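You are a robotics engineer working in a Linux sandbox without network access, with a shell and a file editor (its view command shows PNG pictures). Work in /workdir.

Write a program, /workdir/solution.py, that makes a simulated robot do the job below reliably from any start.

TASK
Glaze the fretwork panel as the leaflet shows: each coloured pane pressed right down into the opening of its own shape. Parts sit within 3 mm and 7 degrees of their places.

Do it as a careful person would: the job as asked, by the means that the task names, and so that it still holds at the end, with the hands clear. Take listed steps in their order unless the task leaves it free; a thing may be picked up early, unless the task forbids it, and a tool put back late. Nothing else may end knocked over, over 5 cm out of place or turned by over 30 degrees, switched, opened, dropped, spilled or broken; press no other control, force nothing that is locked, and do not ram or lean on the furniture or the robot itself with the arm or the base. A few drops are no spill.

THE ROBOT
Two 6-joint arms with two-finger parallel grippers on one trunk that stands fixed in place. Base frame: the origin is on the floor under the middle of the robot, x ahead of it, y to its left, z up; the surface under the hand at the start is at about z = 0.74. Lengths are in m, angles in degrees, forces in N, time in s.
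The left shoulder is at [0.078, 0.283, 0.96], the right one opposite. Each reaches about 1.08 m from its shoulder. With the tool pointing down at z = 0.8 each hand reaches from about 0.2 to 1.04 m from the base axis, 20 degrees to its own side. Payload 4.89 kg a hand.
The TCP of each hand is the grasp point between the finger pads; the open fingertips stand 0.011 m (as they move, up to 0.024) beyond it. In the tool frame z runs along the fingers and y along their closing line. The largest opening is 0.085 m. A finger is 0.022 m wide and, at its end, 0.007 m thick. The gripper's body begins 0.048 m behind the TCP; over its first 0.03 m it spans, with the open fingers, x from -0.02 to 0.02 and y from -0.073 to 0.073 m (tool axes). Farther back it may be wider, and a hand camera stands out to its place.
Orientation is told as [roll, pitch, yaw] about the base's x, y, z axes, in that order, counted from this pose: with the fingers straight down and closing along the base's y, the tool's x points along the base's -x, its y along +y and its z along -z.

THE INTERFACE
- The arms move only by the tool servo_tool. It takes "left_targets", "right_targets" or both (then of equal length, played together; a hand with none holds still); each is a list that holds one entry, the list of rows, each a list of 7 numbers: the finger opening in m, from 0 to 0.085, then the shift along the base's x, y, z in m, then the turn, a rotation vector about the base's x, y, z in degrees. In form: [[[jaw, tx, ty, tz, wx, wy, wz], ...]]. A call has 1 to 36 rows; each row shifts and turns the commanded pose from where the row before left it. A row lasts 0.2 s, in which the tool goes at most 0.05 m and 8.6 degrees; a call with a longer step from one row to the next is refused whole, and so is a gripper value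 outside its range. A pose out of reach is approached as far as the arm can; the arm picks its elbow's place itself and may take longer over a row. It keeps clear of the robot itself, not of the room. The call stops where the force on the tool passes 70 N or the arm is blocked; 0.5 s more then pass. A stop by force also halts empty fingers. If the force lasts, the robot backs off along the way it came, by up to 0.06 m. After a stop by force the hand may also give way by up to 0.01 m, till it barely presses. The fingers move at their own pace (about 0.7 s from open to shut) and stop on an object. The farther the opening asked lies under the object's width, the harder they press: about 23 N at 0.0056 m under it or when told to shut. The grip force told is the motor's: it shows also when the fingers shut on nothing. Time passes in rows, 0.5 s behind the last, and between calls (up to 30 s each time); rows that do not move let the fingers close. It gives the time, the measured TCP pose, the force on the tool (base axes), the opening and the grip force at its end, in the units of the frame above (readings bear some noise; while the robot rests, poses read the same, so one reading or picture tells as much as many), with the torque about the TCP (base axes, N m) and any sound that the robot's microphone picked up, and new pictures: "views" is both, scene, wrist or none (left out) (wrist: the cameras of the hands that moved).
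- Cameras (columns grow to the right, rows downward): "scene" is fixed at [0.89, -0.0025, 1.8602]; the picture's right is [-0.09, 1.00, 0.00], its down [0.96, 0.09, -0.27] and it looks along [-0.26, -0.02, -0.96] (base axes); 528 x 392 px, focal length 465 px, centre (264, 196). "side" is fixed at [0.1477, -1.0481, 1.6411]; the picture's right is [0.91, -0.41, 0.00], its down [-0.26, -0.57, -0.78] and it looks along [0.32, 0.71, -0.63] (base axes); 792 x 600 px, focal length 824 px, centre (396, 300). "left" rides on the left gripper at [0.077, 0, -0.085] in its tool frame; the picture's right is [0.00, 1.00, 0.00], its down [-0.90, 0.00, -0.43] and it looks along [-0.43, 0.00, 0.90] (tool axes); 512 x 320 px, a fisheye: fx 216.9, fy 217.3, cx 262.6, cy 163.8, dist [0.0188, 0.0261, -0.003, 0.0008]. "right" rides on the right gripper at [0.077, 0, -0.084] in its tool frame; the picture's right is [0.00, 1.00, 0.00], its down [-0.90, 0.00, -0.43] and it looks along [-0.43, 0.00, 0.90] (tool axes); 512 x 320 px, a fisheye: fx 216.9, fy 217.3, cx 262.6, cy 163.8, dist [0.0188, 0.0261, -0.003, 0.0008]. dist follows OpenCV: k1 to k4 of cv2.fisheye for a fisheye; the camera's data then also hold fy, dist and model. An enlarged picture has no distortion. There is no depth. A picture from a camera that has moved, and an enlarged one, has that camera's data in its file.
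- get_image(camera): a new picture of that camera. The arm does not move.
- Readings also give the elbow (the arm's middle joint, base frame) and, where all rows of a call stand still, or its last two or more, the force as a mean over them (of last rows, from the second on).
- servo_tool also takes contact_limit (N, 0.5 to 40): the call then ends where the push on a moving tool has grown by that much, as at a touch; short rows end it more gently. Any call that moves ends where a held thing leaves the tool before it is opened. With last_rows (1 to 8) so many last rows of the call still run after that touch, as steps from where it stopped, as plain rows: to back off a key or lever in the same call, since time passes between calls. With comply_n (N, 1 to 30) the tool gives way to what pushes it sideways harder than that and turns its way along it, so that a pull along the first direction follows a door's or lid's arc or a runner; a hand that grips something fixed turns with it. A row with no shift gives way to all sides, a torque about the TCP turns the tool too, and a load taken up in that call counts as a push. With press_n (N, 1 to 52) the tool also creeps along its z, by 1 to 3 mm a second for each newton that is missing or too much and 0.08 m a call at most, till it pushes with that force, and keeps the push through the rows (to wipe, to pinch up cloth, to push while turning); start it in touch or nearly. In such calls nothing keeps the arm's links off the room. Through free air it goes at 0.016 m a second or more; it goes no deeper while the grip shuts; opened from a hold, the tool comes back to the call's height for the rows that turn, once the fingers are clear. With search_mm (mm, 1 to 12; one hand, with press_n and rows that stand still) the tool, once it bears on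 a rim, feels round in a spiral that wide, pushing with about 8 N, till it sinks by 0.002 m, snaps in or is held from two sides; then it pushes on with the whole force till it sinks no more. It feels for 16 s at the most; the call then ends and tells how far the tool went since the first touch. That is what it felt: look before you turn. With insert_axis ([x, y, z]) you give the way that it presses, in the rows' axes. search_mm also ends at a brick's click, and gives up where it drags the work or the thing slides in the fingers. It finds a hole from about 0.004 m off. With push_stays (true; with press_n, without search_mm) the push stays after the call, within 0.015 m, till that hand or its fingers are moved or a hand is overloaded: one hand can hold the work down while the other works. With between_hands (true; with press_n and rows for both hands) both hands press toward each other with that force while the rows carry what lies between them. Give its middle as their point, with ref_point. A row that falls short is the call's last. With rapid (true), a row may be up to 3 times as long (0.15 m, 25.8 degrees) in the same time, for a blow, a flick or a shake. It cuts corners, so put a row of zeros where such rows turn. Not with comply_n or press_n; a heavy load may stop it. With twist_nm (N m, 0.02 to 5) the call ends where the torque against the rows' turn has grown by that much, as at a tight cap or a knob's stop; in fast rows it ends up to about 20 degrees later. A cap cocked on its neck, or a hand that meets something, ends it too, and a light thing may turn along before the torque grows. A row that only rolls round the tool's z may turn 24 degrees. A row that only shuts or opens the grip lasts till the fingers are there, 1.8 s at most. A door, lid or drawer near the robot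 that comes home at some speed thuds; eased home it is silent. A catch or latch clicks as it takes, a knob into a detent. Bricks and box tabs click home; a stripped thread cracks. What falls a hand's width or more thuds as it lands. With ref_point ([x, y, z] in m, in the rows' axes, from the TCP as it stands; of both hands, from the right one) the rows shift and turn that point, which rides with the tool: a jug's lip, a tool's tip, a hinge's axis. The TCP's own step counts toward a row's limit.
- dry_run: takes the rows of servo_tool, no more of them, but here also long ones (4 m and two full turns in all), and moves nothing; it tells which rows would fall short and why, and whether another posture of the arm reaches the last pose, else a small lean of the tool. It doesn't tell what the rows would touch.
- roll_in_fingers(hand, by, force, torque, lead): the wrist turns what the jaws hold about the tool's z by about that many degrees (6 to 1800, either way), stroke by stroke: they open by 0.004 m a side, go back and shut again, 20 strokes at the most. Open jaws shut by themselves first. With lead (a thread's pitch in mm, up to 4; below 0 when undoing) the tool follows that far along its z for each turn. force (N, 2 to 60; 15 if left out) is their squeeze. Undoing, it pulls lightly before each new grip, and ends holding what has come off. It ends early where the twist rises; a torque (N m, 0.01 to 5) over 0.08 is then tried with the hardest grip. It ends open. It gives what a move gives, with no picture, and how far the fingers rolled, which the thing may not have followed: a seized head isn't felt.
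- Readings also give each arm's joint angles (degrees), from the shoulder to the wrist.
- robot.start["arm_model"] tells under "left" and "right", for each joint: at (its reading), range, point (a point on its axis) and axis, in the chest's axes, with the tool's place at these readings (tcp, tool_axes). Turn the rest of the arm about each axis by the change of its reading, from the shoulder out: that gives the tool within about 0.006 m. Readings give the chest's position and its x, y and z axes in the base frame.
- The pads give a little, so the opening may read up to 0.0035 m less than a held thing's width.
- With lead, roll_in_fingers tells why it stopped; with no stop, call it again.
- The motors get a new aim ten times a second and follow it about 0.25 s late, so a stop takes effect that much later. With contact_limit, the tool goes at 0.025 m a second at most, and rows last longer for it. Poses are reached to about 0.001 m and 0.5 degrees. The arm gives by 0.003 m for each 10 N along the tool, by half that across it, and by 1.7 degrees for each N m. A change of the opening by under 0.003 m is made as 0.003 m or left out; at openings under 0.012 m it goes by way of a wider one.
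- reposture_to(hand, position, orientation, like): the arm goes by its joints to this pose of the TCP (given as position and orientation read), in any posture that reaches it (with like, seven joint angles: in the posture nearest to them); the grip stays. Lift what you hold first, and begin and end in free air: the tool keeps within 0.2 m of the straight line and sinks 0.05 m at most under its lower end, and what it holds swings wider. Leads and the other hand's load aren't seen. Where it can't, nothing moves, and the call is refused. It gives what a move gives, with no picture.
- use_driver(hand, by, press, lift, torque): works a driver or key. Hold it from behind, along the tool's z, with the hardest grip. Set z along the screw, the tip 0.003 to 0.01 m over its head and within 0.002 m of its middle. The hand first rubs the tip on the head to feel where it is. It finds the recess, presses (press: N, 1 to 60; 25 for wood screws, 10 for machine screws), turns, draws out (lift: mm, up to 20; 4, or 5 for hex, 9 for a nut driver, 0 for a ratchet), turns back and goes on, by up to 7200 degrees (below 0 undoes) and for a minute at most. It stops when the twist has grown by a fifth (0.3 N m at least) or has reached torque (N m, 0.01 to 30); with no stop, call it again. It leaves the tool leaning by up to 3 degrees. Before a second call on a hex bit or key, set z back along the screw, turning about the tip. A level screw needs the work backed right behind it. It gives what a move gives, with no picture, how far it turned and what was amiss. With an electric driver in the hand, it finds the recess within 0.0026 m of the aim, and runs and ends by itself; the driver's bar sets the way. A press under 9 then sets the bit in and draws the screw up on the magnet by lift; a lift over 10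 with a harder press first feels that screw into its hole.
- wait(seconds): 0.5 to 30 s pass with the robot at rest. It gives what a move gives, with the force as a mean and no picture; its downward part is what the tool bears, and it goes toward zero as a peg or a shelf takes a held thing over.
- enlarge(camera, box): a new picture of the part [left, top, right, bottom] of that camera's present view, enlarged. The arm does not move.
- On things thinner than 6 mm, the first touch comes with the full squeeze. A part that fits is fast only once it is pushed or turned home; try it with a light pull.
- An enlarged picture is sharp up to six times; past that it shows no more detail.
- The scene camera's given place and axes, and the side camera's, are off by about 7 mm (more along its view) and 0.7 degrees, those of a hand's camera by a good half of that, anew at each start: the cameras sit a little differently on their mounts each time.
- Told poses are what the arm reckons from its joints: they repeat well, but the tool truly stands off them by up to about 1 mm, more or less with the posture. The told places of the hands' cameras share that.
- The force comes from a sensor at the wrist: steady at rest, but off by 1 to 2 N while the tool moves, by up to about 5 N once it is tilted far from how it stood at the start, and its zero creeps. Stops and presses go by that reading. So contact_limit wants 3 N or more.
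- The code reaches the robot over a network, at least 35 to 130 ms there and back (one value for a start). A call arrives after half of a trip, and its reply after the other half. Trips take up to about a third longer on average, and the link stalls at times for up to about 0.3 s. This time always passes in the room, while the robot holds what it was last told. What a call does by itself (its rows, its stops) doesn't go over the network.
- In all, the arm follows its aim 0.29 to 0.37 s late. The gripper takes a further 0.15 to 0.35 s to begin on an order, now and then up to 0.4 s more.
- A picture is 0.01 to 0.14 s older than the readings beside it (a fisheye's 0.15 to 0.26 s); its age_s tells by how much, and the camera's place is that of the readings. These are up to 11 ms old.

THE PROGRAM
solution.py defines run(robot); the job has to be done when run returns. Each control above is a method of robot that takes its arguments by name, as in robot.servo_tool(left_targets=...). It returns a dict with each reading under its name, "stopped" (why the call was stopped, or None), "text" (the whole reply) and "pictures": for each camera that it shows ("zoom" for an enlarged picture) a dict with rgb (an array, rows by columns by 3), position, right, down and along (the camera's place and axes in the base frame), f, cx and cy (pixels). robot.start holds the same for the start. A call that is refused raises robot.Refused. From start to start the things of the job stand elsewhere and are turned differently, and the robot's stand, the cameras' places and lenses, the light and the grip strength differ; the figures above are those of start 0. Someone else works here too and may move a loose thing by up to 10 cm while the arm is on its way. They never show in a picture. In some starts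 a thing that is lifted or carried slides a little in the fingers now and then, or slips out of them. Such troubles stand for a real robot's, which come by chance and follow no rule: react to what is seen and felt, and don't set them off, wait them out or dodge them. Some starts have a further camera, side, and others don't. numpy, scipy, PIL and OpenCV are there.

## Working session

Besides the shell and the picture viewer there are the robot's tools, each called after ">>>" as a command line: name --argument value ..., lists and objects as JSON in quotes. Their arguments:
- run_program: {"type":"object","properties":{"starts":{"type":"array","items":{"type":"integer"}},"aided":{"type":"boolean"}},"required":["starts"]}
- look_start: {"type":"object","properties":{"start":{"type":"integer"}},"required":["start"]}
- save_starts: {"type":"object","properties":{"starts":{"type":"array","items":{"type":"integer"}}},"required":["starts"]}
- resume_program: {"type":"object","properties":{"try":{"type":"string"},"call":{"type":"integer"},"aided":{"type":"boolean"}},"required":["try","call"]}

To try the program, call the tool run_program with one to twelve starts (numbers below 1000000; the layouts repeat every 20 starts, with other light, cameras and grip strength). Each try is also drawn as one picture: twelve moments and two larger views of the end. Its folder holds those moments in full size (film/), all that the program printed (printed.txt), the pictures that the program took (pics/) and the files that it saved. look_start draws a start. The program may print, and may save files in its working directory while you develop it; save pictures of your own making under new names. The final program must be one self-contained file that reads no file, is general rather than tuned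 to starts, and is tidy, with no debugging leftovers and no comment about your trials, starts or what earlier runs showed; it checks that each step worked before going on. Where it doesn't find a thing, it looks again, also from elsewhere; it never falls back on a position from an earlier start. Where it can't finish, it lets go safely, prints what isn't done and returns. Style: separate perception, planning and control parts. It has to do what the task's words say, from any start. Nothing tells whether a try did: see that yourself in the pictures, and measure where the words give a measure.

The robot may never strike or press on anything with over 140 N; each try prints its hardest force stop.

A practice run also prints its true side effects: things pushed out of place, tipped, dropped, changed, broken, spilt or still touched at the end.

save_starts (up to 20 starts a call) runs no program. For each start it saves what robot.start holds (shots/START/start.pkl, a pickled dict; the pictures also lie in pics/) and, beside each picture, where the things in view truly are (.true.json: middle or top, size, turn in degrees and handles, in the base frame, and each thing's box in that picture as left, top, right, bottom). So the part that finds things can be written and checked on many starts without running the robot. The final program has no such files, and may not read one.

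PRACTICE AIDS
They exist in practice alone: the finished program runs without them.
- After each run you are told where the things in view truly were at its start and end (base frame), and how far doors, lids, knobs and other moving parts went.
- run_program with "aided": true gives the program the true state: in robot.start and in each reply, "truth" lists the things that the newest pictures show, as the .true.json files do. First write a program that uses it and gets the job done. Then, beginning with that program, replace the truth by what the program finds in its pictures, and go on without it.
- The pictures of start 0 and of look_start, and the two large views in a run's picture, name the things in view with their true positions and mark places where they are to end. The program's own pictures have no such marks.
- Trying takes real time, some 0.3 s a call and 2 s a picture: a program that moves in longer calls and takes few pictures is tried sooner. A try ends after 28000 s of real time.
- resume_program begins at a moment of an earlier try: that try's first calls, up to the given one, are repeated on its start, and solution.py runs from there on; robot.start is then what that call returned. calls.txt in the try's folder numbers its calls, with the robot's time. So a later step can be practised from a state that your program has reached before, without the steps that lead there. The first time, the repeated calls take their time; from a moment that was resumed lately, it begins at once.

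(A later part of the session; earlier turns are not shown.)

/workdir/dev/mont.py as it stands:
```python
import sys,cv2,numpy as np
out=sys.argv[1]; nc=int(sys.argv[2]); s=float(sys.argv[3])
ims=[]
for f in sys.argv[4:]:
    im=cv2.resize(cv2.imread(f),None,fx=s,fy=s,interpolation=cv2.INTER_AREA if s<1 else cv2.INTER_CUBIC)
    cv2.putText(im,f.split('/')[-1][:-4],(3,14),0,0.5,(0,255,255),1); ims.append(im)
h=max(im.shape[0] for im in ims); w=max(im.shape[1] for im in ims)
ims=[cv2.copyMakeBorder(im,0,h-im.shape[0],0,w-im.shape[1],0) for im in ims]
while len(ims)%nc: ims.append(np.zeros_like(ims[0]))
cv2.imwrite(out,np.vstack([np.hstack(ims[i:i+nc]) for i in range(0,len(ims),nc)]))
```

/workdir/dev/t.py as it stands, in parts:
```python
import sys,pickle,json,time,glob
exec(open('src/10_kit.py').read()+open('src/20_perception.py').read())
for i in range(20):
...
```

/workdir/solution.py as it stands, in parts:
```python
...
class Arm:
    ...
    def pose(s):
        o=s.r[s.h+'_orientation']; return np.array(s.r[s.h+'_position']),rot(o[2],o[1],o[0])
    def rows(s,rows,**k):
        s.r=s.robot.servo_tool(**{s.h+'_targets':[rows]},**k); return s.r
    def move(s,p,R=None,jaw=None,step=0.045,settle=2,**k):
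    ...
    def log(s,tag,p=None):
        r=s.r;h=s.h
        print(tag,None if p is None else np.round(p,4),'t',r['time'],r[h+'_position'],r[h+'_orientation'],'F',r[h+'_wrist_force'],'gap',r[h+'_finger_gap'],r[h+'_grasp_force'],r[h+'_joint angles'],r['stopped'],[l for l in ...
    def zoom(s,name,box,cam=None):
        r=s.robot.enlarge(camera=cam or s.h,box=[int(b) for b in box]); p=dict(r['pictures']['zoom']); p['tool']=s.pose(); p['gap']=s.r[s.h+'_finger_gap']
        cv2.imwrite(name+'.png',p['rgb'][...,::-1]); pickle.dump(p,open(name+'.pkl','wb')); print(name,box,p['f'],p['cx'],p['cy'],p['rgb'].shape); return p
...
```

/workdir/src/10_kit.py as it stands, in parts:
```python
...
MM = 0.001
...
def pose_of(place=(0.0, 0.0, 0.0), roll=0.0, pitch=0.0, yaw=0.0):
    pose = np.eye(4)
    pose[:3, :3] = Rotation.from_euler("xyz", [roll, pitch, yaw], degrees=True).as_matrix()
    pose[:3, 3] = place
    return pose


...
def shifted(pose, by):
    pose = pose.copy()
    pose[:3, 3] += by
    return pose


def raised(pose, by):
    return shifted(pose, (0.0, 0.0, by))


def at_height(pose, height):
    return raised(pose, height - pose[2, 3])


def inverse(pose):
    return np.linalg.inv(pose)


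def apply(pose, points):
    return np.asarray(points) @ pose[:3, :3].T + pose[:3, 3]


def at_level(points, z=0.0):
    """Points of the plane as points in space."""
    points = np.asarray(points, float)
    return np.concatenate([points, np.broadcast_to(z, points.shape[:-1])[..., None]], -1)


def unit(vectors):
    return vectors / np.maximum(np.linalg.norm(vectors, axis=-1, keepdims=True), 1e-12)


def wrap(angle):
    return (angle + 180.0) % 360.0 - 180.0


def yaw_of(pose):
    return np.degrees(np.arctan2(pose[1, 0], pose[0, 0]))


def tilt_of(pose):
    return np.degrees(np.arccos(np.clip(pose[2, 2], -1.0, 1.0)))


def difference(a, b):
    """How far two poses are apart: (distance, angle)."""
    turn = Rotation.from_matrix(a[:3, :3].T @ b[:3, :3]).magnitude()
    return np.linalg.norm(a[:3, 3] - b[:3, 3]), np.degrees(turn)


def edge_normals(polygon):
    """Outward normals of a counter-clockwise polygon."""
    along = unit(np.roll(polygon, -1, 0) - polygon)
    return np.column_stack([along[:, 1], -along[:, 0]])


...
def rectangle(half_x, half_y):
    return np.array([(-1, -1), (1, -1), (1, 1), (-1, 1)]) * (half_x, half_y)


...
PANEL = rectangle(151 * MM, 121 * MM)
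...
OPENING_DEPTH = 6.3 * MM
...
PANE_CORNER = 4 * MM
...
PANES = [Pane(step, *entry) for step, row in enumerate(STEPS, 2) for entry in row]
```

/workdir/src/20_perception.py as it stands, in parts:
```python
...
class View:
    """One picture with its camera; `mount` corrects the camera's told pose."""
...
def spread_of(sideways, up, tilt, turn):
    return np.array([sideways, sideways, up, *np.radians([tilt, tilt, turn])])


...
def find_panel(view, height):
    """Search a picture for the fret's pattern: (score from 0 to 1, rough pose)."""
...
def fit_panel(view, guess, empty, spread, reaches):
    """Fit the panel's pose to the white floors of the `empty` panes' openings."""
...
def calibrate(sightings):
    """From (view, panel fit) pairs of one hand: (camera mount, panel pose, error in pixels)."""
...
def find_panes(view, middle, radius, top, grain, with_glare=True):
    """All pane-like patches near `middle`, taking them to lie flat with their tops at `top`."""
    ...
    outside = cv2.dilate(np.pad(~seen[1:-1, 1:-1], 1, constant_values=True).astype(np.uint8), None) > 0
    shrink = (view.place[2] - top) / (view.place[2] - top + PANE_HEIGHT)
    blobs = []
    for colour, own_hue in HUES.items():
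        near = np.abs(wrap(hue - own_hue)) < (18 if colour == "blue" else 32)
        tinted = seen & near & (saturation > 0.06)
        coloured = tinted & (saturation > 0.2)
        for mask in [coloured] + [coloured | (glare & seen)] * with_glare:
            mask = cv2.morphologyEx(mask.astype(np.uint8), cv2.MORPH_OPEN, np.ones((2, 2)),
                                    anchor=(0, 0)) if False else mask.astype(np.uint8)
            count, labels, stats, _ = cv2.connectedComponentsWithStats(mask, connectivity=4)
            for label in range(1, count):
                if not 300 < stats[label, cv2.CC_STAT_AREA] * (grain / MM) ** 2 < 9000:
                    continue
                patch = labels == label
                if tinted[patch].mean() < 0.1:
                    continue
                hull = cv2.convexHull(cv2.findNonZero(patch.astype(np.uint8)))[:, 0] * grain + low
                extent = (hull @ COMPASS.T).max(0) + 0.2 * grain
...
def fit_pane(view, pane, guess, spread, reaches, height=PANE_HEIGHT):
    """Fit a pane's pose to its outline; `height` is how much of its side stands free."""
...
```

View /workdir/runs/003_start8/leafz.png

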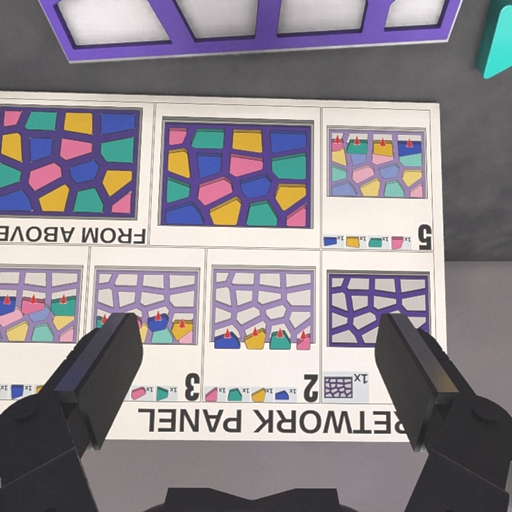

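```bash
cd /workdir; python - <<'E'
s=open('src/20_perception.py').read()
old=s[s.index("            mask = cv2.morphologyEx"):s.index("            count, labels, stats")]
s=s.replace(old,"").replace("cv2.connectedComponentsWithStats(mask, connectivity=4)","cv2.connectedComponentsWithStats(np.uint8(mask), connectivity=4)")
open('src/20_perception.py','w').write(s)
E
cat > dev/exp1.py <<'E'
import pickle
class Hand:
    def __init__(s,robot,side):
        s.robot,s.side=robot,side; s.mount=np.eye(4); s.jaw=0.085; s.read(robot.start); s.aim=s.pose
    def read(s,r):
        s.r=r; s.pose=pose_of(r[s.side+'_position'],*r[s.side+'_orientation']); s.F=np.array(r[s.side+'_wrist_force']); s.T=np.array(r[s.side+'_wrist_torque']); s.gap=r[s.side+'_finger_gap']
    def move(s,to,jaw=None,settle=2,step=0.045,**k):
        if jaw is not None: s.jaw=jaw
        d=to[:3,3]-s.aim[:3,3]; w=Rotation.from_matrix(to[:3,:3]@s.aim[:3,:3].T).as_rotvec(degrees=True)
        n=int(max(1,np.ceil(np.linalg.norm(d)/step),np.ceil(np.linalg.norm(w)/8)))
        rows=[[float(x) for x in (s.jaw,*(d/n),*(w/n))]]*n+[[s.jaw,0,0,0,0,0,0]]*settle
        s.read(s.robot.servo_tool(**{s.side+'_targets':[rows]},**k))
        s.aim=to if not s.r['stopped'] else at_height(to,s.pose[2,3])
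    def log(s,tag):
        r=s.r;h=s.side
        print(tag,'t',r['time'],r[h+'_position'],r[h+'_orientation'],'F',s.F,'T',s.T,'gap',s.gap,r[h+'_grasp_force'],[l[:200] for l in r['text'].split('\n') if not l.startswith(('left','right','chest','time'))])
    def zoom(s,pts,name):
        cam=s.pose@np.array([[0,0.9025,0.4308,-0.077],[1,0,0,0],[0,0.4308,-0.9025,0.0845],[0,0,0,1]])
        loc=apply(inverse(cam),pts); ang=np.arctan2(np.linalg.norm(loc[:,:2],axis=1),loc[:,2])[:,None]
        px=np.array([262.6,163.8])+217*ang*(1+0.0188*ang**2+0.0261*ang**4)*unit(loc[:,:2])
        lo=np.maximum(px.min(0),0); hi=np.minimum(px.max(0),[512,320])
        p=dict(s.robot.enlarge(camera=s.side,box=[int(v) for v in (*lo,*hi)])['pictures']['zoom']); p['tool']=s.pose; p['gap']=s.gap
        pickle.dump(p,open(name+'.pkl','wb')); cv2.imwrite(name+'.png',p['rgb'][...,::-1])
        return View(p,s.mount)
def ext(g): return 0.011+np.sqrt(0.0575**2-(g/2-0.0055)**2)-0.044
def grasps(p):
    out=[]
    for i,n in enumerate(edge_normals(p.core)):
        t=np.array([n[1],-n[0]]); a,b=sorted([p.core[i]@t,p.core[(i+1)%len(p.core)]@t])
        v=p.core[(p.core@n).argmin()]; x=v@t; w=p.core[i]@n-v@n+2*PANE_CORNER
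        if a+0.002<x<b-0.002 and w<0.076:
            x0=np.clip(0,x-0.006,x+0.006); c=x0*t+(p.core[i]@n+v@n)/2*n
            out.append((abs(x0),w,c,np.degrees(np.arctan2(t[1],t[0]))))
    return sorted(out,key=lambda g:g[0])
def run(robot):
    np.set_printoptions(precision=4,suppress=True)
    L=Hand(robot,'left'); A=Hand(robot,'right')
    sc,P=find_panel(View(robot.start['pictures']['right']),0.764)
    L.move(pose_of((0.45,0.5,1.05)))
    S=[]
    for k,(yaw,pitch) in enumerate([(30,0),(110,10),(-50,10),(30,22)]):
        T=pose_of(yaw=yaw,pitch=pitch); al=T[:3,:3]@[0.4308,0,-0.9025]
        T[:3,3]=P[:3,3]-0.27*al-T[:3,:3]@[-0.077,0,0.0845]
        A.move(T,settle=3); v=A.zoom(apply(P,at_level(PANEL)),f'c{k}')
        _,g=find_panel(v,0.764); f=fit_panel(v,g,PANES,spread_of(.01,.01,2,3),(6*MM,3*MM,1.5*MM,1*MM)); S.append((v,f))
    A.mount,P,e=calibrate(S); print('panel',P[:3,3],yaw_of(P),e)
    top=P[2,3]-0.004
    A.move(pose_of((0.55,-0.33,0.97),pitch=20),settle=3)
    v=A.zoom(at_level(rectangle(0.25,0.2)+(0.58,-0.33),top),'survey')
    B=[b for b in find_panes(v,(0.58,-0.33),0.3,top,1*MM) if b.misfit<1.2*MM]
    print([(b.pane.name,round(b.misfit*1000,2)) for b in B])
    empty=list(PANES); offs=[0,0.0015,0.0025,0,0.001,0.004]
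    k=0
    for b in sorted(B,key=lambda b:PANES.index(b.pane)):
        p=b.pane; ok=None
        for x0,w,c,gy in grasps(p):
            for fl in (0,180):
                G=pose_of((*c,ext(w)-0.009),yaw=gy+fl)
                if abs(wrap(yaw_of(b.pose@G)-10))<120 and abs(wrap(yaw_of(P@p.seat@G)-20))<100 and ok is None: ok=G,w
        if ok is None or k>=len(offs): continue
        G,w=ok; print('=====',p.name,'w',w,'off',offs[k])
        A.move(at_height(A.aim,0.86),settle=0); A.move(raised(b.pose@G,0.05),jaw=min(0.085,w+0.02),settle=3)
        v=A.zoom(apply(b.pose,at_level(rectangle(.05,.05))),f'pre{k}')
        f=fit_pane(v,p,b.pose,spread_of(.005,.0003,.1,5),(4*MM,2*MM,1*MM)); print('pre',f.share,difference(f.pose,b.pose))
        Q=f.pose
        A.move(Q@G); A.move(A.aim,jaw=0,settle=5); A.log('shut'); H=inverse(A.pose)@Q
        v=A.zoom(apply(Q,at_level(rectangle(.05,.05))),f'shut{k}')
        f=fit_pane(v,p,Q,spread_of(.003,.0003,.1,5),(3*MM,2*MM,1*MM)); print('shut',f.share,(inverse(Q)@f.pose)[:3,3]*1000,yaw_of(inverse(Q)@f.pose)); H=inverse(A.pose)@f.pose
        A.move(raised(A.aim,0.04),settle=0)
        A.move(raised(P@p.seat@inverse(H),0.04),settle=3)
        v=A.zoom(apply(P@p.seat,at_level(rectangle(.09,.09))),f'over{k}')
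        f=fit_panel(v,P,empty,spread_of(.003,.001,.1,1),(3*MM,1.5*MM,1*MM)); print('panel',f.share,len(f.points),(f.pose[:3,3]-P[:3,3])*1000,yaw_of(inverse(P)@f.pose)); P1=f.pose
        f=fit_pane(v,p,A.pose@H,spread_of(.003,.0003,.1,5),(2*MM,1*MM)); d=inverse(A.pose@H)@f.pose; print('held',f.share,d[:3,3]*1000,yaw_of(d))
        f2=fit_pane(v,p,A.pose@H,spread_of(.003,.003,3,5),(2*MM,1*MM)); d=inverse(A.pose@H)@f2.pose; print('held free',f2.share,d[:3,3]*1000,yaw_of(d),tilt_of(d))
        H=inverse(A.pose)@f.pose
        goal=shifted(raised(P1@p.seat@inverse(H),OPENING_DEPTH+0.003),(offs[k],0,0))
        A.move(goal,settle=3)
        for it in range(3):
            e=goal[:3,3]-A.pose[:3,3]; e[2]=0; print('err',e*1000,yaw_of(A.pose)-yaw_of(goal))
            if np.abs(e).max()<0.0006: break
            A.move(shifted(A.aim,e),settle=1)
        v=A.zoom(apply(P@p.seat,at_level(rectangle(.08,.08))),f'low{k}')
        f=fit_panel(v,P1,empty,spread_of(.003,.001,.1,1),(1.5*MM,1*MM)); print('panel',f.share,len(f.points),(f.pose[:3,3]-P1[:3,3])*1000,yaw_of(inverse(P1)@f.pose))
        for it in range(18):
            A.move(raised(A.aim,-0.001 if it<11 else -0.002),settle=2); 
            print('  gap %.1f'%(1000*(inverse(P1@p.seat)@A.pose@H)[2,3]),(inverse(P1@p.seat)@A.pose@H)[:2,3]*1000,A.F,A.T,[l[:200] for l in A.r['text'].split('\n') if not l.startswith(('left','right','chest','time'))])
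            if A.F[2]>28: break
        v=A.zoom(apply(P@p.seat,at_level(rectangle(.06,.06))),f'in{k}')
        A.move(at_height(A.aim,A.pose[2,3]),settle=1)
        A.move(A.aim,jaw=A.gap+0.005,settle=4); A.log('open')
        A.move(raised(A.aim,0.04),settle=3)
        v=A.zoom(apply(P@p.seat,at_level(rectangle(.06,.06))),f'out{k}')
        A.move(A.aim,jaw=0,settle=4)
        T=pose_of((P1@p.seat)[:3,3]+(0,0,ext(0)+0.008),yaw=yaw_of(A.aim)); A.move(T)
        for it in range(16):
            A.move(raised(A.aim,-0.002 if it>2 or it<1 else -0.001),settle=2)
            print('  tip %.1f'%(1000*(A.pose[2,3]-ext(0)-(P1@p.seat)[2,3])),A.F,[l[:200] for l in A.r['text'].split('\n') if not l.startswith(('left','right','chest','time'))])
            if A.F[2]>35: break
        A.move(raised(A.aim,0.06),jaw=0.06,settle=3)
        v=A.zoom(apply(P@p.seat,at_level(rectangle(.06,.06))),f'end{k}')
        empty.remove(p); k+=1
E
cat src/10_kit.py src/20_perception.py dev/exp1.py > solution.py; python -c "import solution"
```

```text
(no output)
```

>>> run_program --starts '[8]'

```text
start 8: the program ran to its end; ended at 412 s after 328 calls; force stops 0; side effects: none; picture: runs/007_start8/film.png
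truly, at the start (base frame, m): fretwork panel middle [0.614, 0.056, 0.752], turned -87.0 degrees; blue pane middle [0.619, -0.162, 0.75], turned -143.0 degrees; yellow pane middle [0.733, -0.299, 0.75], turned -73.0 degrees; teal pane middle [0.524, -0.255, 0.75], turned -76.0 degrees; pink pane middle [0.412, 0.267, 0.75], turned -108.0 degrees; teal pane middle [0.633, -0.256, 0.75], turned -83.0 degrees; pink pane middle [0.468, 0.502, 0.75], turned -69.0 degrees; blue pane middle [0.718, -0.188, 0.75], turned -13.0 degrees; yellow pane middle [0.531, -0.374, 0.75], turned -145.0 degrees; yellow pane middle [0.511, 0.287, 0.75], turned -69.0 degrees; blue pane middle [0.633, 0.377, 0.75], turned -69.0 degrees; pink pane middle [0.728, 0.366, 0.75], turned -131.0 degrees; teal pane middle [0.722, 0.266, 0.75], turned -75.0 degrees; pink pane middle [0.642, -0.354, 0.75], turned -1.0 degrees; teal pane middle [0.681, 0.475, 0.75], turned 100.0 degrees; yellow pane middle [0.62, 0.273, 0.75], turned -111.0 degrees
truly, at the end (base frame, m): fretwork panel middle [0.614, 0.057, 0.752], turned -87.0 degrees; blue pane middle [0.619, -0.162, 0.75], turned -143.0 degrees; yellow pane middle [0.532, 0.072, 0.766], turned -87.0 degrees; teal pane middle [0.531, -0.006, 0.766], turned -87.0 degrees; pink pane middle [0.412, 0.267, 0.75], turned -108.0 degrees; teal pane middle [0.632, -0.327, 0.75], turned -81.0 degrees; pink pane middle [0.468, 0.502, 0.75], turned -69.0 degrees; blue pane middle [0.718, -0.188, 0.75], turned -13.0 degrees; yellow pane middle [0.593, -0.059, 0.766], turned -87.0 degrees; yellow pane middle [0.511, 0.287, 0.75], turned -69.0 degrees; blue pane middle [0.633, 0.377, 0.75], turned -69.0 degrees; pink pane middle [0.728, 0.366, 0.75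], turned -131.0 degrees; teal pane middle [0.722, 0.266, 0.75], turned -75.0 degrees; pink pane middle [0.695, 0.178, 0.766], turned -87.0 degrees; teal pane middle [0.681, 0.475, 0.75], turned 100.0 degrees; yellow pane middle [0.62, 0.273, 0.75], turned -111.0 degrees
0 [-6.5 -5.2 28.7] []
  tip -1.0 [-7.8 -6.  33.4] []
  tip -1.0 [-8.9 -4.2 37.8] []
===== yellow pane of step 5 w 0.05926584007064792 off 0.004
pre 1.0 (np.float64(0.00125100901599761), np.float64(0.1079297587815494))
shut t 355.4 [0.737, -0.299, 0.7714] [0.2, 0.1, 20.2] F [-0.8 -1.   2.6] T [ 0.12 -0.1   0.02] gap 0.0592 34.6 []
shut 0.845360824742268 [ 1.0231  0.0485 -0.489 ] -0.45328046265075744
panel 0.5645756457564576 459 [ 0.3039  0.119  -0.3087] 0.041331814817960735
held 0.8608247422680413 [-0.2014  0.688  -0.7811] 0.2906191431889917
held free 0.8608247422680413 [-0.1959  1.3011 -0.6174] 0.2706760962637683 2.818246125454322
err [0.233  0.3256 0.    ] -0.18005309506513711
panel 0.41725768321513 353 [0.0863 0.1533 0.0048] -0.0163137409865018
  gap 9.1 [0.4118 3.7393] [-0.4 -0.8 -0.9] [ 0.1  -0.06  0.01] []
  gap 9.1 [0.4167 3.8392] [-0.5 -0.9 -0.8] [ 0.12 -0.08  0.01] []
  gap 7.8 [0.5108 3.7347] [-0.5 -0.9 -0.6] [ 0.12 -0.07  0.01] []
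  gap 6.7 [0.4052 3.6399] [ 0. -1.  0.] [0.13 0.   0.01] []
  gap 5.7 [0.4896 3.3356] [-0.4 -0.9  0.4] [ 0.11 -0.05  0.  ] []
  gap 5.4 [0.4645 3.3578] [-0.8 -1.   2.7] [ 0.19 -0.11  0.01] []
  gap 5.3 [0.3583 3.2865] [-1.5 -1.4  5.1] [ 0.16 -0.13  0.02] []
  gap 5.3 [0.2584 3.2914] [-1.5 -1.3  5.1] [ 0.18 -0.12  0.02] []
  gap 5.3 [0.0538 3.2013] [-2.2 -1.7  7.4] [ 0.16 -0.13  0.01] []
  gap 4.4 [-0.6224  2.4052] [-4.7 -0.8  8. ] [ 0.21 -0.08  0.03] []
  gap 4.2 [-0.7186  2.3099] [-5.5 -0.5  9.6] [ 0.24 -0.07  0.07] []
  gap 4.0 [-0.7387  2.1341] [-7.2 -1.2 13.3] [ 0.22 -0.08  0.05] []
  gap 3.7 [-0.8149  1.9168] [-10.3  -2.6  18.4] [ 0.18 -0.01  0.05] []
  gap 3.7 [-0.937   1.8967] [-11.   -3.9  23.4] [0.2  0.12 0.06] []
  gap -3.2 [-0.3793  2.1525] [-8.8 -1.5 11.7] [0.13 0.02 0.07] []
  gap -3.2 [-0.3793  2.1525] [-10.   -2.   16.1] [0.09 0.02 0.07] []
  gap -3.2 [-0.4792  2.1574] [-10.7  -2.8  20.4] [0.07 0.1  0.07] []
  gap -3.3 [-0.679   2.1672] [-11.9  -3.7  24.7] [0.08 0.08 0.06] []
open t 386.9 [0.536, 0.072, 0.7869] [0.2, 0.4, 6.3] F [-0.6 -0.9 -0.1] T [ 0.14 -0.09  0.  ] gap 0.064 0.0 []
  tip 7.1 [-0.1 -0.5 -0.2] []
  tip 7.2 [-0.1 -0.5  0. ] []
  tip 6.0 [-0.3 -1.1 -0.2] []
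  tip 3.9 [-0.4 -1.3  0.3] []
  tip 1.8 [ 0.  -1.2  0.2] []
  tip -0.2 [-0.1 -0.9  0.1] []
  tip -0.7 [-1.  -1.6  3.6] []
  tip -0.7 [-2.6 -2.7  9.2] []
  tip -0.7 [-3.9 -3.9 13.4] []
  tip -0.7 [-4.9 -4.6 18. ] []
  tip -0.9 [-5.9 -5.6 22.4] []
  tip -0.9 [-6.8 -6.2 26.9] []
  tip -0.9 [-7.8 -7.3 31.5] []
  tip -0.9 [-9.2 -8.1 35.7] []
```

```bash
cd /workdir; cut -c1-220 runs/007_start8/printed.txt | head -130; cd runs/007_start8; python ../../dev/mont.py ../../dev/m.png 6 0.62 $(for k in 0 1 2 3; do for n in pre shut over low in out; do ls $n$k.png 2>/dev/null; done; done)
```

```text
panel [0.6136 0.0557 0.763 ] -87.23169320500945 0.08563545370757916
[('teal pane of step 5', np.float64(0.32)), ('pink pane of step 2', np.float64(0.41)), ('blue pane of step 2', np.float64(0.47)), ('teal pane of step 4', np.float64(0.5)), ('yellow pane of step 5', np.float64(0.55)), ('y
===== blue pane of step 2 w 0.04348985648346317 off 0
pre 0.8629441624365483 (np.float64(0.0005843839898160944), np.float64(0.25034675490505914))
shut t 31.1 [0.4483, -0.1855, 0.7731] [0.1, -0.2, -83.8] F [0.  0.3 0.4] T [-0.05  0.03  0.02] gap 0.0435 35.0 []
shut 0.868020304568528 [ 0.0084  0.0725 -0.0767] 0.22248998397041925
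panel 0.5054021608643458 421 [ 0.3065  0.6855 -0.3566] 0.013093031310014137
held 0.8984771573604061 [ 1.5973 -0.7916 -0.4018] -0.4461608350647121
held free 0.9137055837563451 [ 1.3492 -1.0386  0.302 ] -0.877749321122409 2.3380933037113265
err [ 0.1926 -0.3419  0.    ] -0.35523627328088025
panel 0.3761261261261261 334 [ 0.1333 -0.3508  0.1422] -0.0041618056485973115
  gap 8.4 [-0.1172 -0.2673] [ 0.2 -0.4 -0.2] [0.06 0.02 0.01] []
  gap 7.2 [-0.4132 -0.1519] [ 0.  -0.7 -0.5] [ 0.1  -0.01  0.01] []
  gap 6.2 [-0.2144 -0.1608] [ 0.  -0.6  0. ] [0.08 0.   0.01] []
  gap 6.2 [-0.2144 -0.1608] [ 0.1 -0.6 -0.1] [0.09 0.02 0.01] []
  gap 5.1 [-0.2107 -0.06  ] [ 0.1 -0.5  0. ] [ 0.06  0.01 -0.01] []
  gap 3.7 [-0.3168 -0.1539] [-0.1 -0.3 -0.1] [ 0.03 -0.02 -0.01] []
  gap 2.4 [-0.2133 -0.0578] [ 0.  -0.3 -0.2] [ 0.02 -0.01  0.  ] []
  gap 1.5 [-0.4188 -0.1472] [ 0.  -0.7 -0.1] [ 0.09 -0.01  0.01] []
  gap 0.3 [-0.325 -0.251] [ 0.  -0.1  0.1] [0.02 0.   0.  ] []
  gap -1.0 [-0.1168 -0.0599] [-0.1  0.2 -0.1] [-0.03 -0.03  0.  ] []
  gap -0.9 [-0.1118  0.0399] [0.  0.3 0. ] [-0.05 -0.01  0.  ] []
  gap -2.1 [-0.2322 -0.3284] [-0.2  0.1  2.9] [-0.02  0.02  0.  ] []
  gap -2.1 [-0.3201 -0.2377] [-1.3 -0.6  6.5] [-0.03  0.01 -0.02] []
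  gap -2.1 [-0.4102 -0.0331] [-2.  -0.9 10.4] [-0.09  0.07 -0.02] []
  gap -2.2 [-0.4102 -0.0076] [-0.3 -1.1 13.9] [-0.07  0.11 -0.02] []
  gap -2.2 [-0.41    0.0177] [-1.2  0.9 17.7] [-0.1   0.08 -0.02] []
  gap -2.2 [-0.5002  0.2224] [-2.5 -2.1 21.9] [-0.08  0.12 -0.03] []
  gap -2.2 [-0.7108  0.5319] [-3.3 -0.3 25.8] [-0.08  0.16 -0.04] []
open t 65.1 [0.7027, -0.0319, 0.7891] [0.1, -0.3, 92.6] F [0.3 0.1 0.2] T [-0.01  0.05  0.  ] gap 0.0483 0.0 []
  tip 5.8 [ 0.1 -0.3  0. ] []
  tip 5.1 [-0.1 -0.3  0. ] []
  tip 3.9 [ 0.2 -0.1  0.2] []
  tip 2.0 [-0.3 -0.2  0.4] []
  tip -0.2 [ 0.  -0.3  0.3] []
  tip -0.7 [-0.7 -0.9  3.3] []
  tip -0.7 [-1.3 -1.4  6.4] []
  tip -0.7 [ 0.1 -1.5 10.2] []
  tip -0.7 [-3.6 -2.5 14.7] []
  tip -0.7 [-2.2 -2.7 18.1] []
  tip -0.7 [-3.2 -3.2 22.2] []
  tip -0.8 [-4.5 -3.9 26.1] []
  tip -0.8 [-5.6 -4.4 30.3] []
  tip -0.8 [-7.  -5.1 34.2] []
  tip -0.8 [-8.1 -5.5 38.5] []
===== pink pane of step 2 w 0.03357089532542314 off 0.0015
pre 1.0 (np.float64(0.001098988156066491), np.float64(0.8502018146620778))
shut t 97.9 [0.6353, -0.3469, 0.7746] [0.2, 0.0, 39.5] F [ 0.  -0.8  0.1] T [0.11 0.   0.  ] gap 0.0336 34.6 []
shut 0.8222222222222222 [ 0.3358 -0.0861 -0.2357] 0.2450046875199323
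panel 0.6530612244897959 512 [-0.422   0.4656  0.197 ] 0.017698036271885452
held 0.837037037037037 [ 1.8553  0.547  -0.2849] -0.283686262284733
held free 0.9111111111111111 [ 2.0519  0.595  -1.2002] 0.19168648570114646 2.05918653348915
err [ 0.6987 -0.5464  0.    ] 0.02604936211976394
err [-0.3013 -0.3464  0.    ] 0.026049362119756836
panel 0.48314606741573035 344 [-0.0123  0.0522 -0.3038] 0.01513745622603149
  gap 7.9 [0.4257 1.6828] [-0.1 -0.5 -0.3] [ 0.07 -0.02  0.01] []
  gap 7.8 [0.4432 1.6621] [ 0.  -0.6 -0.4] [ 0.09 -0.01  0.01] []
  gap 7.0 [0.4296 1.782 ] [ 0.1 -0.6  0. ] [0.09 0.01 0.01] []
  gap 5.8 [0.3284 1.7859] [-0.2 -0.3 -0.4] [ 0.04 -0.04  0.  ] []
  gap 5.0 [0.3402 1.6648] [-0.7 -0.3  0.3] [ 0.05 -0.03  0.01] []
  gap 4.7 [0.3077 1.3855] [-1.4 -0.3  2. ] [ 0.03 -0.02  0.01] []
  gap 2.4 [0.3826 0.9411] [-1.6 -0.4 -0.9] [0.02 0.   0.  ] []
  gap 2.0 [0.11   1.0443] [-3.5 -0.6  0.1] [0.01 0.07 0.02] []
  gap 1.3 [-0.2903  1.0632] [-3.9 -0.8  0.3] [0.   0.07 0.02] []
  gap 0.0 [-0.6169  0.9592] [-3.6 -1.   0.2] [0.09 0.11 0.04] []
  gap -1.6 [-0.1936  1.056 ] [-3.7 -1.1 -0.4] [0.02 0.05 0.02] []
  gap -1.8 [-0.4112  1.0862] [-4.4 -1.6  2.9] [0.06 0.06 0.02] []
  gap -1.9 [-0.5905  1.1134] [-5.6 -2.2  6.8] [-0.02  0.03  0.01] []
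  gap -1.9 [-0.6336  1.0165] [-5.6 -0.6 10.1] [-0.01  0.08  0.03] []
  gap -2.0 [-0.6289  1.1163] [-6.3 -1.  13.5] [-0.06  0.1   0.03] []
  gap -2.0 [-0.7081  1.1388] [-7.2 -1.6 17.3] [-0.1   0.13  0.04] []
  gap -2.0 [-0.7081  1.1388] [-7.8 -2.1 18.8] [-0.1   0.14  0.05] []
  gap -2.0 [-0.7032  1.1484] [-8.5 -2.8 22.2] [-0.11  0.18  0.05] []
open t 130.6 [0.7014, 0.1867, 0.7908] [0.1, 0.2, -46.7] F [-0.5 -0.9 -0.2] T [ 0.12 -0.08  0.  ] gap 0.0384 0.1 []
  tip 6.0 [ 0.1 -0.5  0.2] []
  tip 5.1 [ 0.6 -0.8 -0.1] []
  tip 4.0 [ 0.5 -0.6 -0.1] []
  tip 2.2 [ 0.2 -0.6 -0.1] []
  tip -0.1 [ 0.1 -0.5  0.2] []
  tip -0.9 [ 0.2 -0.8  2.8] []
  tip -1.0 [-1.  -1.4  6.7] []
  tip -1.0 [-1.5 -2.2 10.3] []
  tip -1.0 [-2.7 -3.  14. ] []
  tip -1.0 [-3.6 -3.7 17.5] []
  tip -1.0 [-4.5 -4.3 21. ] []
  tip -1.0 [-5.4 -5.  24.5] []
  tip -1.0 [-6.3 -5.9 27.9] []
  tip -1.1 [-7.4 -6.8 31.5] []
  tip -1.1 [-8.2 -7.7 35.1] []
===== yellow pane of step 4 w 0.05363905158339612 off 0.0025
pre 1.0 (np.float64(0.0008601347149163985), np.float64(0.38111480140676646))
shut t 164.3 [0.5286, -0.3705, 0.7718] [-0.1, 0.1, 13.3] F [-0.2 -0.8  0.2] T [ 0.13 -0.03  0.  ] gap 0.0538 34.5 []
shut 0.9101123595505618 [ 0.2592  0.4006 -0.3885] 0.17835509721395795
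panel 0.48562933597621405 490 [ 0.3868  0.0632 -0.5636] 0.009822149408492697
held 0.8426966292134831 [-0.5959 -0.5886 -0.931 ] -0.18067060155924955
held free 0.8539325842696629 [-0.5057 -0.2253 -1.5795] 0.34295178357870315 2.329300661508891
err [0.0894 0.2269 0.    ] -0.3006590282107311
panel 0.31669865642994244 330 [-0.1019  0.0798 -0.0244] 0.011435065226430242
  gap 9.2 [0.3626 2.3339] [ 0.1 -0.6 -0.2] [ 0.09 -0.01  0.01] []
  gap 8.0 [0.4557 2.2301] [ 0.2 -0.8  0. ] [0.12 0.   0.  ] []
  gap 7.0 [0.3493 2.1359] [ 0.1 -0.6 -0.1] [0.08 0.   0.  ] []
  gap 7.1 [0.3495 2.1358] [ 0.2 -0.7 -0.3] [ 0.09  0.01 -0.01] []
  gap 5.8 [0.2524 2.2416] [ 0.2 -0.8 -0.4] [0.11 0.02 0.01] []
  gap 4.7 [0.3505 2.2376] [ 0.1 -0.9 -0.2] [0.14 0.01 0.01] []
  gap 4.5 [0.1052 2.0883] [-0.9 -0.1  1.6] [ 0.13 -0.03  0.04] []
  gap 4.1 [-0.1006  1.8209] [-2.3 -0.3  3.7] [ 0.16 -0.09  0.04] []
  gap 4.0 [-0.2147  1.7037] [-2.1  0.   3.8] [ 0.13 -0.03  0.04] []
  gap 3.7 [-0.1255  1.3218] [-3.5  1.4  6.9] [ 0.14 -0.08  0.08] []
  gap -1.4 [-0.2273  1.3246] [-3.1 -0.1 -0.1] [0.14 0.04 0.07] []
  gap -2.4 [-0.224   1.4253] [-3.8  1.6  2. ] [0.12 0.07 0.07] []
  gap -2.5 [-0.3059  1.4748] [-5.2 -0.8  6.4] [0.08 0.01 0.06] []
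  gap -2.5 [-0.2969  1.4971] [-6.3  1.  11. ] [0.07 0.03 0.07] []
  gap -2.5 [-0.3968  1.502 ] [-7.2  0.6 15.3] [0.03 0.09 0.07] []
  gap -2.5 [-0.3919  1.6019] [-8.5  0.  20.1] [0.02 0.1  0.07] []
  gap -2.6 [-0.492   1.6068] [-9.7 -0.5 24.8] [0.01 0.14 0.06] []
  gap -2.8 [-0.7053  1.6719] [-10.6  -1.1  29.3] [0.   0.24 0.06] []
open t 195.1 [0.5886, -0.0586, 0.7886] [-0.2, 0.0, 70.5] F [-0.3 -0.4 -0.1] T [ 0.06 -0.05  0.  ] gap 0.0595 0.0 []
  tip 7.4 [-0.2 -0.7  0.6] []
  tip 6.4 [-0.1 -1.   0.7] []
  tip 5.4 [-0.1 -0.6  0.5] []
  tip 3.4 [ 0.  -0.5  0.2] []
  tip 1.3 [-0.2 -0.7  0.3] []
  tip -0.5 [-0.1 -0.8  0.4] []
  tip -0.6 [-1.  -1.6  4.6] []
  tip -0.6 [-2.1 -2.2  9.3] []
  tip -0.6 [-3.4 -2.9 13.7] []
  tip -0.7 [-4.5 -3.6 18.2] []
  tip -0.7 [-6.  -4.2 22.8] []
  tip -0.7 [-6.9 -4.8 27.6] []
  tip -0.7 [-8.1 -5.4 31.9] []
```

View /workdir/dev/m.png

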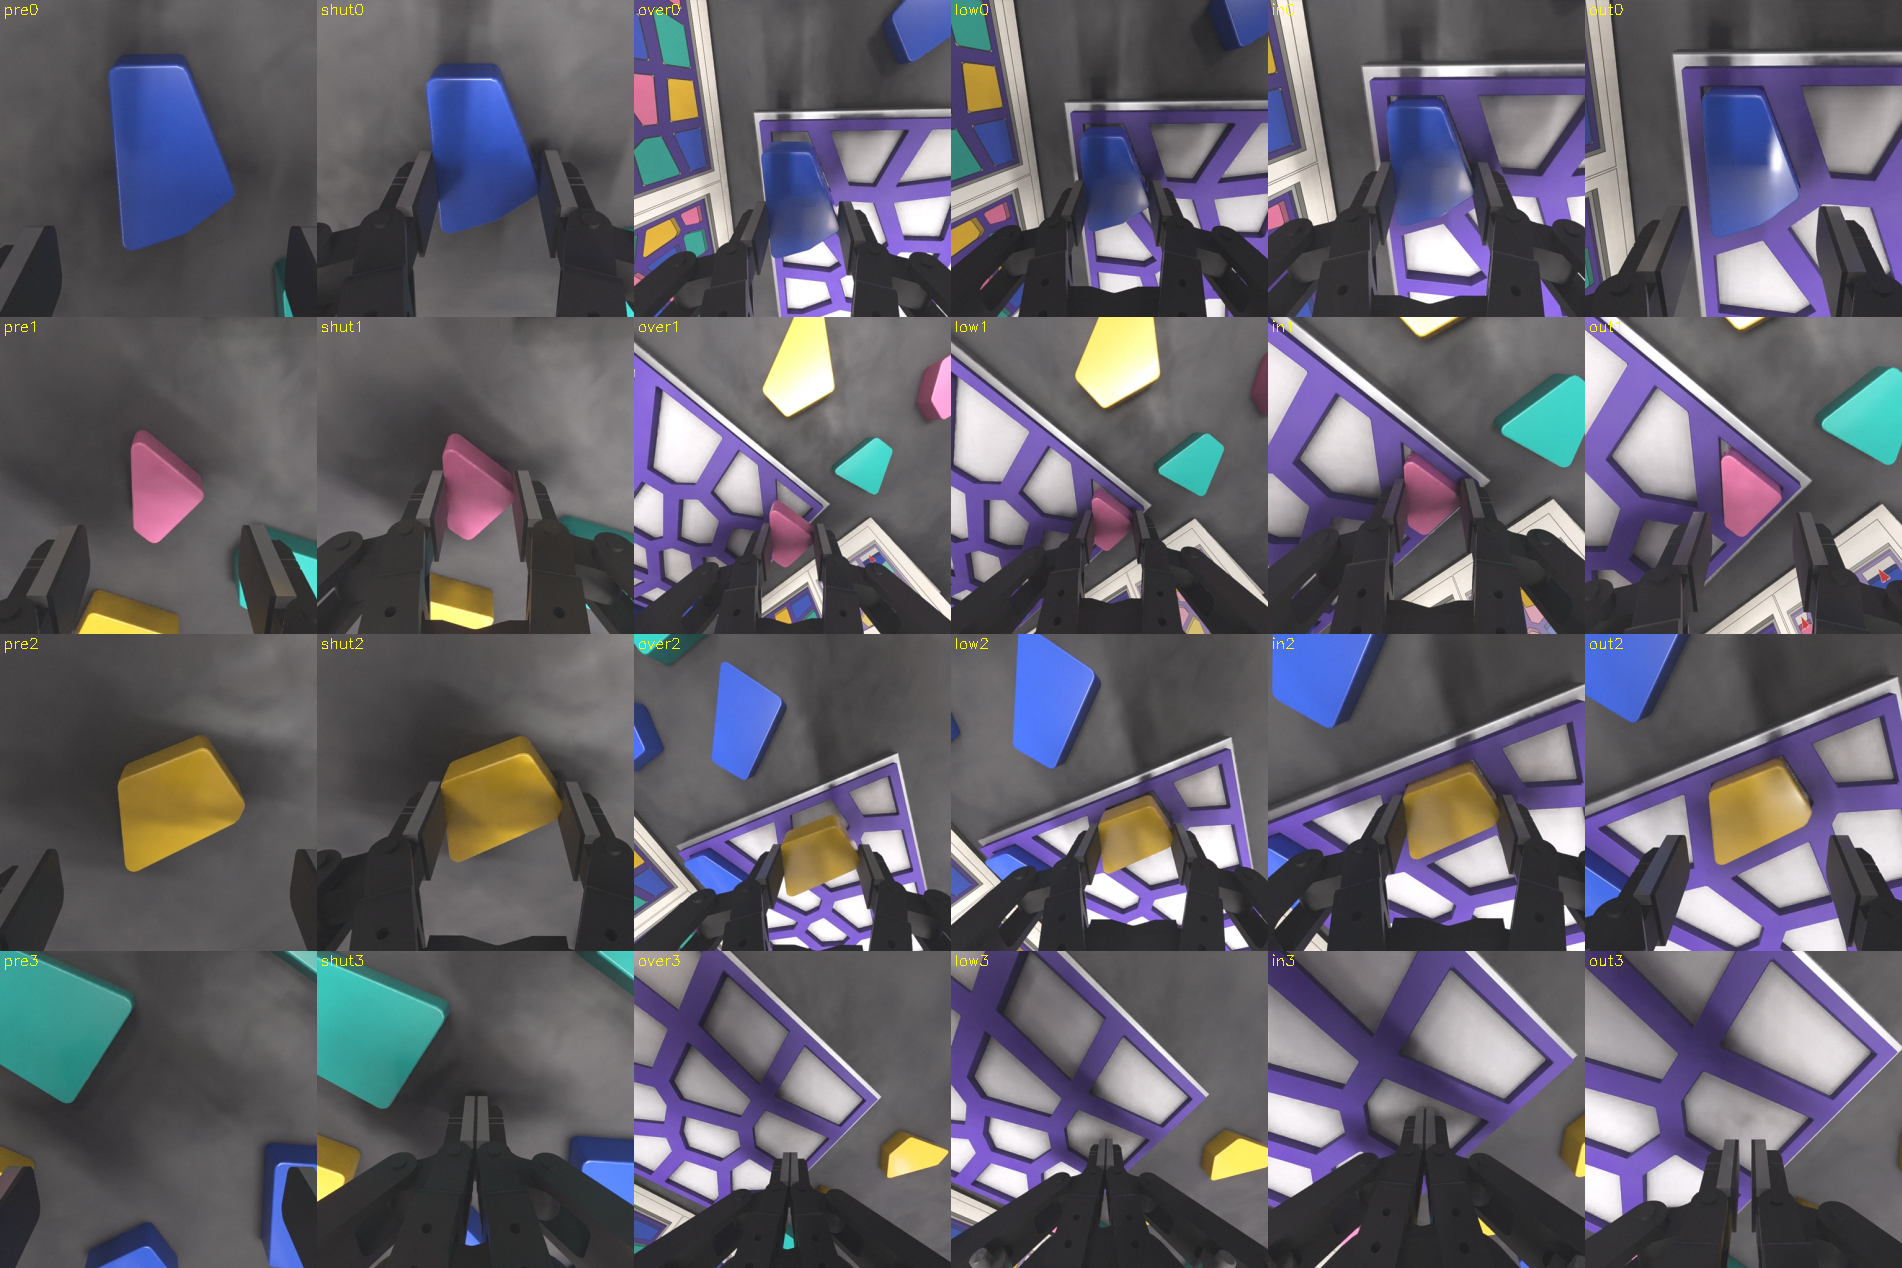

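```bash
cd /workdir; sed -n 130,215p runs/007_start8/printed.txt | cut -c1-200 | grep -v tip; cat > dev/t.py <<'E'
import sys,pickle,json,time,glob
exec(open('src/10_kit.py').read()+open('src/20_perception.py').read())
# same virtual camera for shut / over / low
rows=[]
for k in (0,1,2,4,5):
    ims=[]
    for n in ('shut','over','low','in'):
        q=pickle.load(open(f'runs/007_start8/{n}{k}.pkl','rb'))
        M=np.array([[600/q['f'],0,200-q['cx']*600/q['f']],[0,600/q['f'],130-q['cy']*600/q['f']]])
        im=cv2.warpAffine(q['rgb'],M,(400,400),flags=cv2.INTER_CUBIC)
        for y in range(0,400,50): im[y,::3]=255; im[::3,y]=255
        ims.append(im)
    rows.append(np.hstack(ims))
cv2.imwrite('dev/m.png',np.vstack(rows)[...,::-1])
E
python dev/t.py
```

```text
===== teal pane of step 4 w 0.07462605173932457 off 0
pre 0.0 (np.float64(0.0), np.float64(0.0))
shut t 226.8 [0.6322, -0.2513, 0.7663] [-0.2, 0.2, 44.9] F [ 0.1 -0.8 -0.2] T [0.1  0.   0.02] gap 0.0 25.4 []
shut 0.0 [-0.  0.  0.] 9.564479701609398e-16
panel 0.8930817610062893 710 [-0.2078 -0.0625 -0.1717] 0.032930870502389936
held 0.0 [0. 0. 0.] -4.167523164448736e-16
held free 0.0 [0. 0. 0.] -4.167523164448736e-16 0.0
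err [ 0.4324 -0.2062  0.    ] -0.20138917207226115
panel 0.825 594 [ 0.1131  0.1879 -0.2477] -0.0013875961334002714
  gap 9.3 [-0.104  -0.2853] [ 0.  -0.4  0.3] [0.05 0.01 0.  ] []
  gap 8.5 [ 0.0007 -0.1893] [ 0.  -0.8  0.1] [0.1 0.  0. ] []
  gap 7.4 [-0.0896  0.0167] [-0.1 -0.7 -0.1] [ 0.09 -0.02  0.01] []
  gap 6.3 [-0.1044 -0.2816] [ 0.2 -0.7  0.1] [0.09 0.01 0.02] []
  gap 5.4 [-0.0095 -0.3852] [-0.1 -0.8  0.1] [ 0.11 -0.03  0.01] []
  gap 4.3 [-0.2045 -0.2742] [ 0.  -0.7  0.3] [ 0.1  -0.02  0.01] []
  gap 3.5 [-0.1096 -0.3779] [-0.2 -0.7  0.2] [ 0.09 -0.02  0.01] []
  gap 2.5 [-0.1998 -0.172 ] [ 0.  -0.4  0.5] [0.05 0.   0.02] []
  gap 1.5 [-0.3047 -0.2658] [-0.5 -0.9  0.5] [ 0.13 -0.06  0.02] []
  gap 0.3 [-0.205  -0.2691] [ 0.  -0.7  0.3] [ 0.1  -0.01  0.  ] []
  gap -0.6 [-0.2051 -0.268 ] [-0.4 -0.5  0.1] [ 0.07 -0.08 -0.01] []
  gap -2.3 [-0.2053 -0.2659] [ 0.1 -0.9  0.3] [0.13 0.01 0.  ] []
  gap -3.5 [-0.2955 -0.0597] [-0.1 -0.7  2.5] [ 0.07 -0.03  0.  ] []
  gap -3.5 [-0.3033 -0.0497] [-1.4 -2.   7. ] [ 0.11 -0.08 -0.02] []
  gap -3.6 [-0.316  -0.1393] [-2.4 -3.  11.1] [ 0.11 -0.09 -0.02] []
  gap -3.6 [-0.3238 -0.1293] [-3.3 -4.1 15.2] [ 0.14 -0.06 -0.02] []
  gap -3.6 [-0.3238 -0.1293] [-4.5 -5.  19.4] [ 0.11 -0.07  0.  ] []
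  gap -3.6 [-0.3215 -0.1114] [-5.5 -5.7 23.3] [ 0.05 -0.05 -0.01] []
open t 258.0 [0.5793, 0.1625, 0.7812] [0.0, 0.5, 40.5] F [-0.3 -0.8  0.5] T [ 0.11 -0.04  0.01] gap 0.0061 0.1 []
===== teal pane of step 5 w 0.060687438631779986 off 0.001
pre 0.9893048128342246 (np.float64(0.00017628168066036428), np.float64(0.8505114203327554))
shut t 292.4 [0.5242, -0.2515, 0.7703] [0.1, 0.2, -4.3] F [-0.3 -0.7  0.3] T [ 0.09 -0.03  0.01] gap 0.0608 34.7 []
shut 0.93048128342246 [ 0.7958  0.089  -0.6324] -0.3885937526964445
panel 0.5397653194263363 414 [ 0.2303 -0.1104 -0.4656] 0.041542388887332464
held 0.839572192513369 [ 0.4488  1.1715 -0.9452] -0.19468983518053085
held free 0.9679144385026738 [ 0.5279  1.9534 -0.3832] -0.119983768474827 4.804183967704214
err [ 0.0744 -0.0545  0.    ] -0.4429817700360612
panel 0.3454281567489115 238 [ 0.1566  0.2506 -0.0245] -0.0315973353310246
  gap 9.4 [-0.0188  0.7521] [-0.4 -0.8 -0.3] [ 0.11 -0.06  0.02] []
  gap 8.5 [-0.1155  0.8567] [-0.3 -0.9 -0.4] [ 0.12 -0.05  0.  ] []
  gap 7.1 [0.0866 0.9465] [-0.6 -0.7 -0.3] [ 0.1  -0.08 -0.01] []
  gap 6.0 [-0.0203  0.8513] [-0.6 -0.4 -0.4] [ 0.05 -0.09  0.  ] []
  gap 6.1 [-0.0201  0.8513] [-0.4 -0.4 -0.5] [ 0.05 -0.06 -0.01] []
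  gap 4.6 [-0.1228  0.8559] [-0.4 -0.7 -0.3] [ 0.11 -0.07  0.  ] []
  gap 3.4 [-0.13    0.7558] [ 0.  -0.8 -0.4] [ 0.11 -0.01  0.  ] []
  gap 2.4 [-0.217   1.0602] [-0.1 -0.6 -0.4] [ 0.07 -0.02  0.  ] []
  gap 1.1 [-0.0246  0.9502] [-0.1 -1.1 -0.3] [ 0.15 -0.02  0.  ] []
  gap -0.2 [-0.3414  0.6651] [-0.1 -0.9 -0.2] [ 0.11 -0.01  0.  ] []
  gap -0.1 [-0.3363  0.765 ] [-0.1 -0.9 -0.3] [ 0.11 -0.02  0.  ] []
  gap -2.6 [-0.2411  0.7596] [-0.4 -1.  -0.1] [ 0.13 -0.05  0.01] []
  gap -3.1 [-0.325   0.9856] [-1.  -1.4  4.2] [ 0.11 -0.04  0.  ] []
  gap -3.0 [-0.3052  1.3852] [-1.6 -1.9  7.1] [ 0.12 -0.03  0.  ] []
  gap -3.0 [-0.3953  1.5898] [-2.8 -2.8 11.8] [0.09 0.   0.01] []
  gap -3.0 [-0.485   1.8002] [-3.8 -3.9 16.7] [0.07 0.05 0.01] []
  gap -3.1 [-0.4732  1.9215] [-2.6 -4.2 20.7] [0.02 0.05 0.03] []
  gap -3.1 [-0.6658  1.9528] [-3.7 -5.1 25.2] [0.01 0.07 0.04] []
open t 322.8 [0.5319, -0.0021, 0.7869] [0.1, 0.4, -15.0] F [-0.2 -1.1  0.2] T [ 0.15 -0.03  0.  ] gap 0.0656 0.0 []
```

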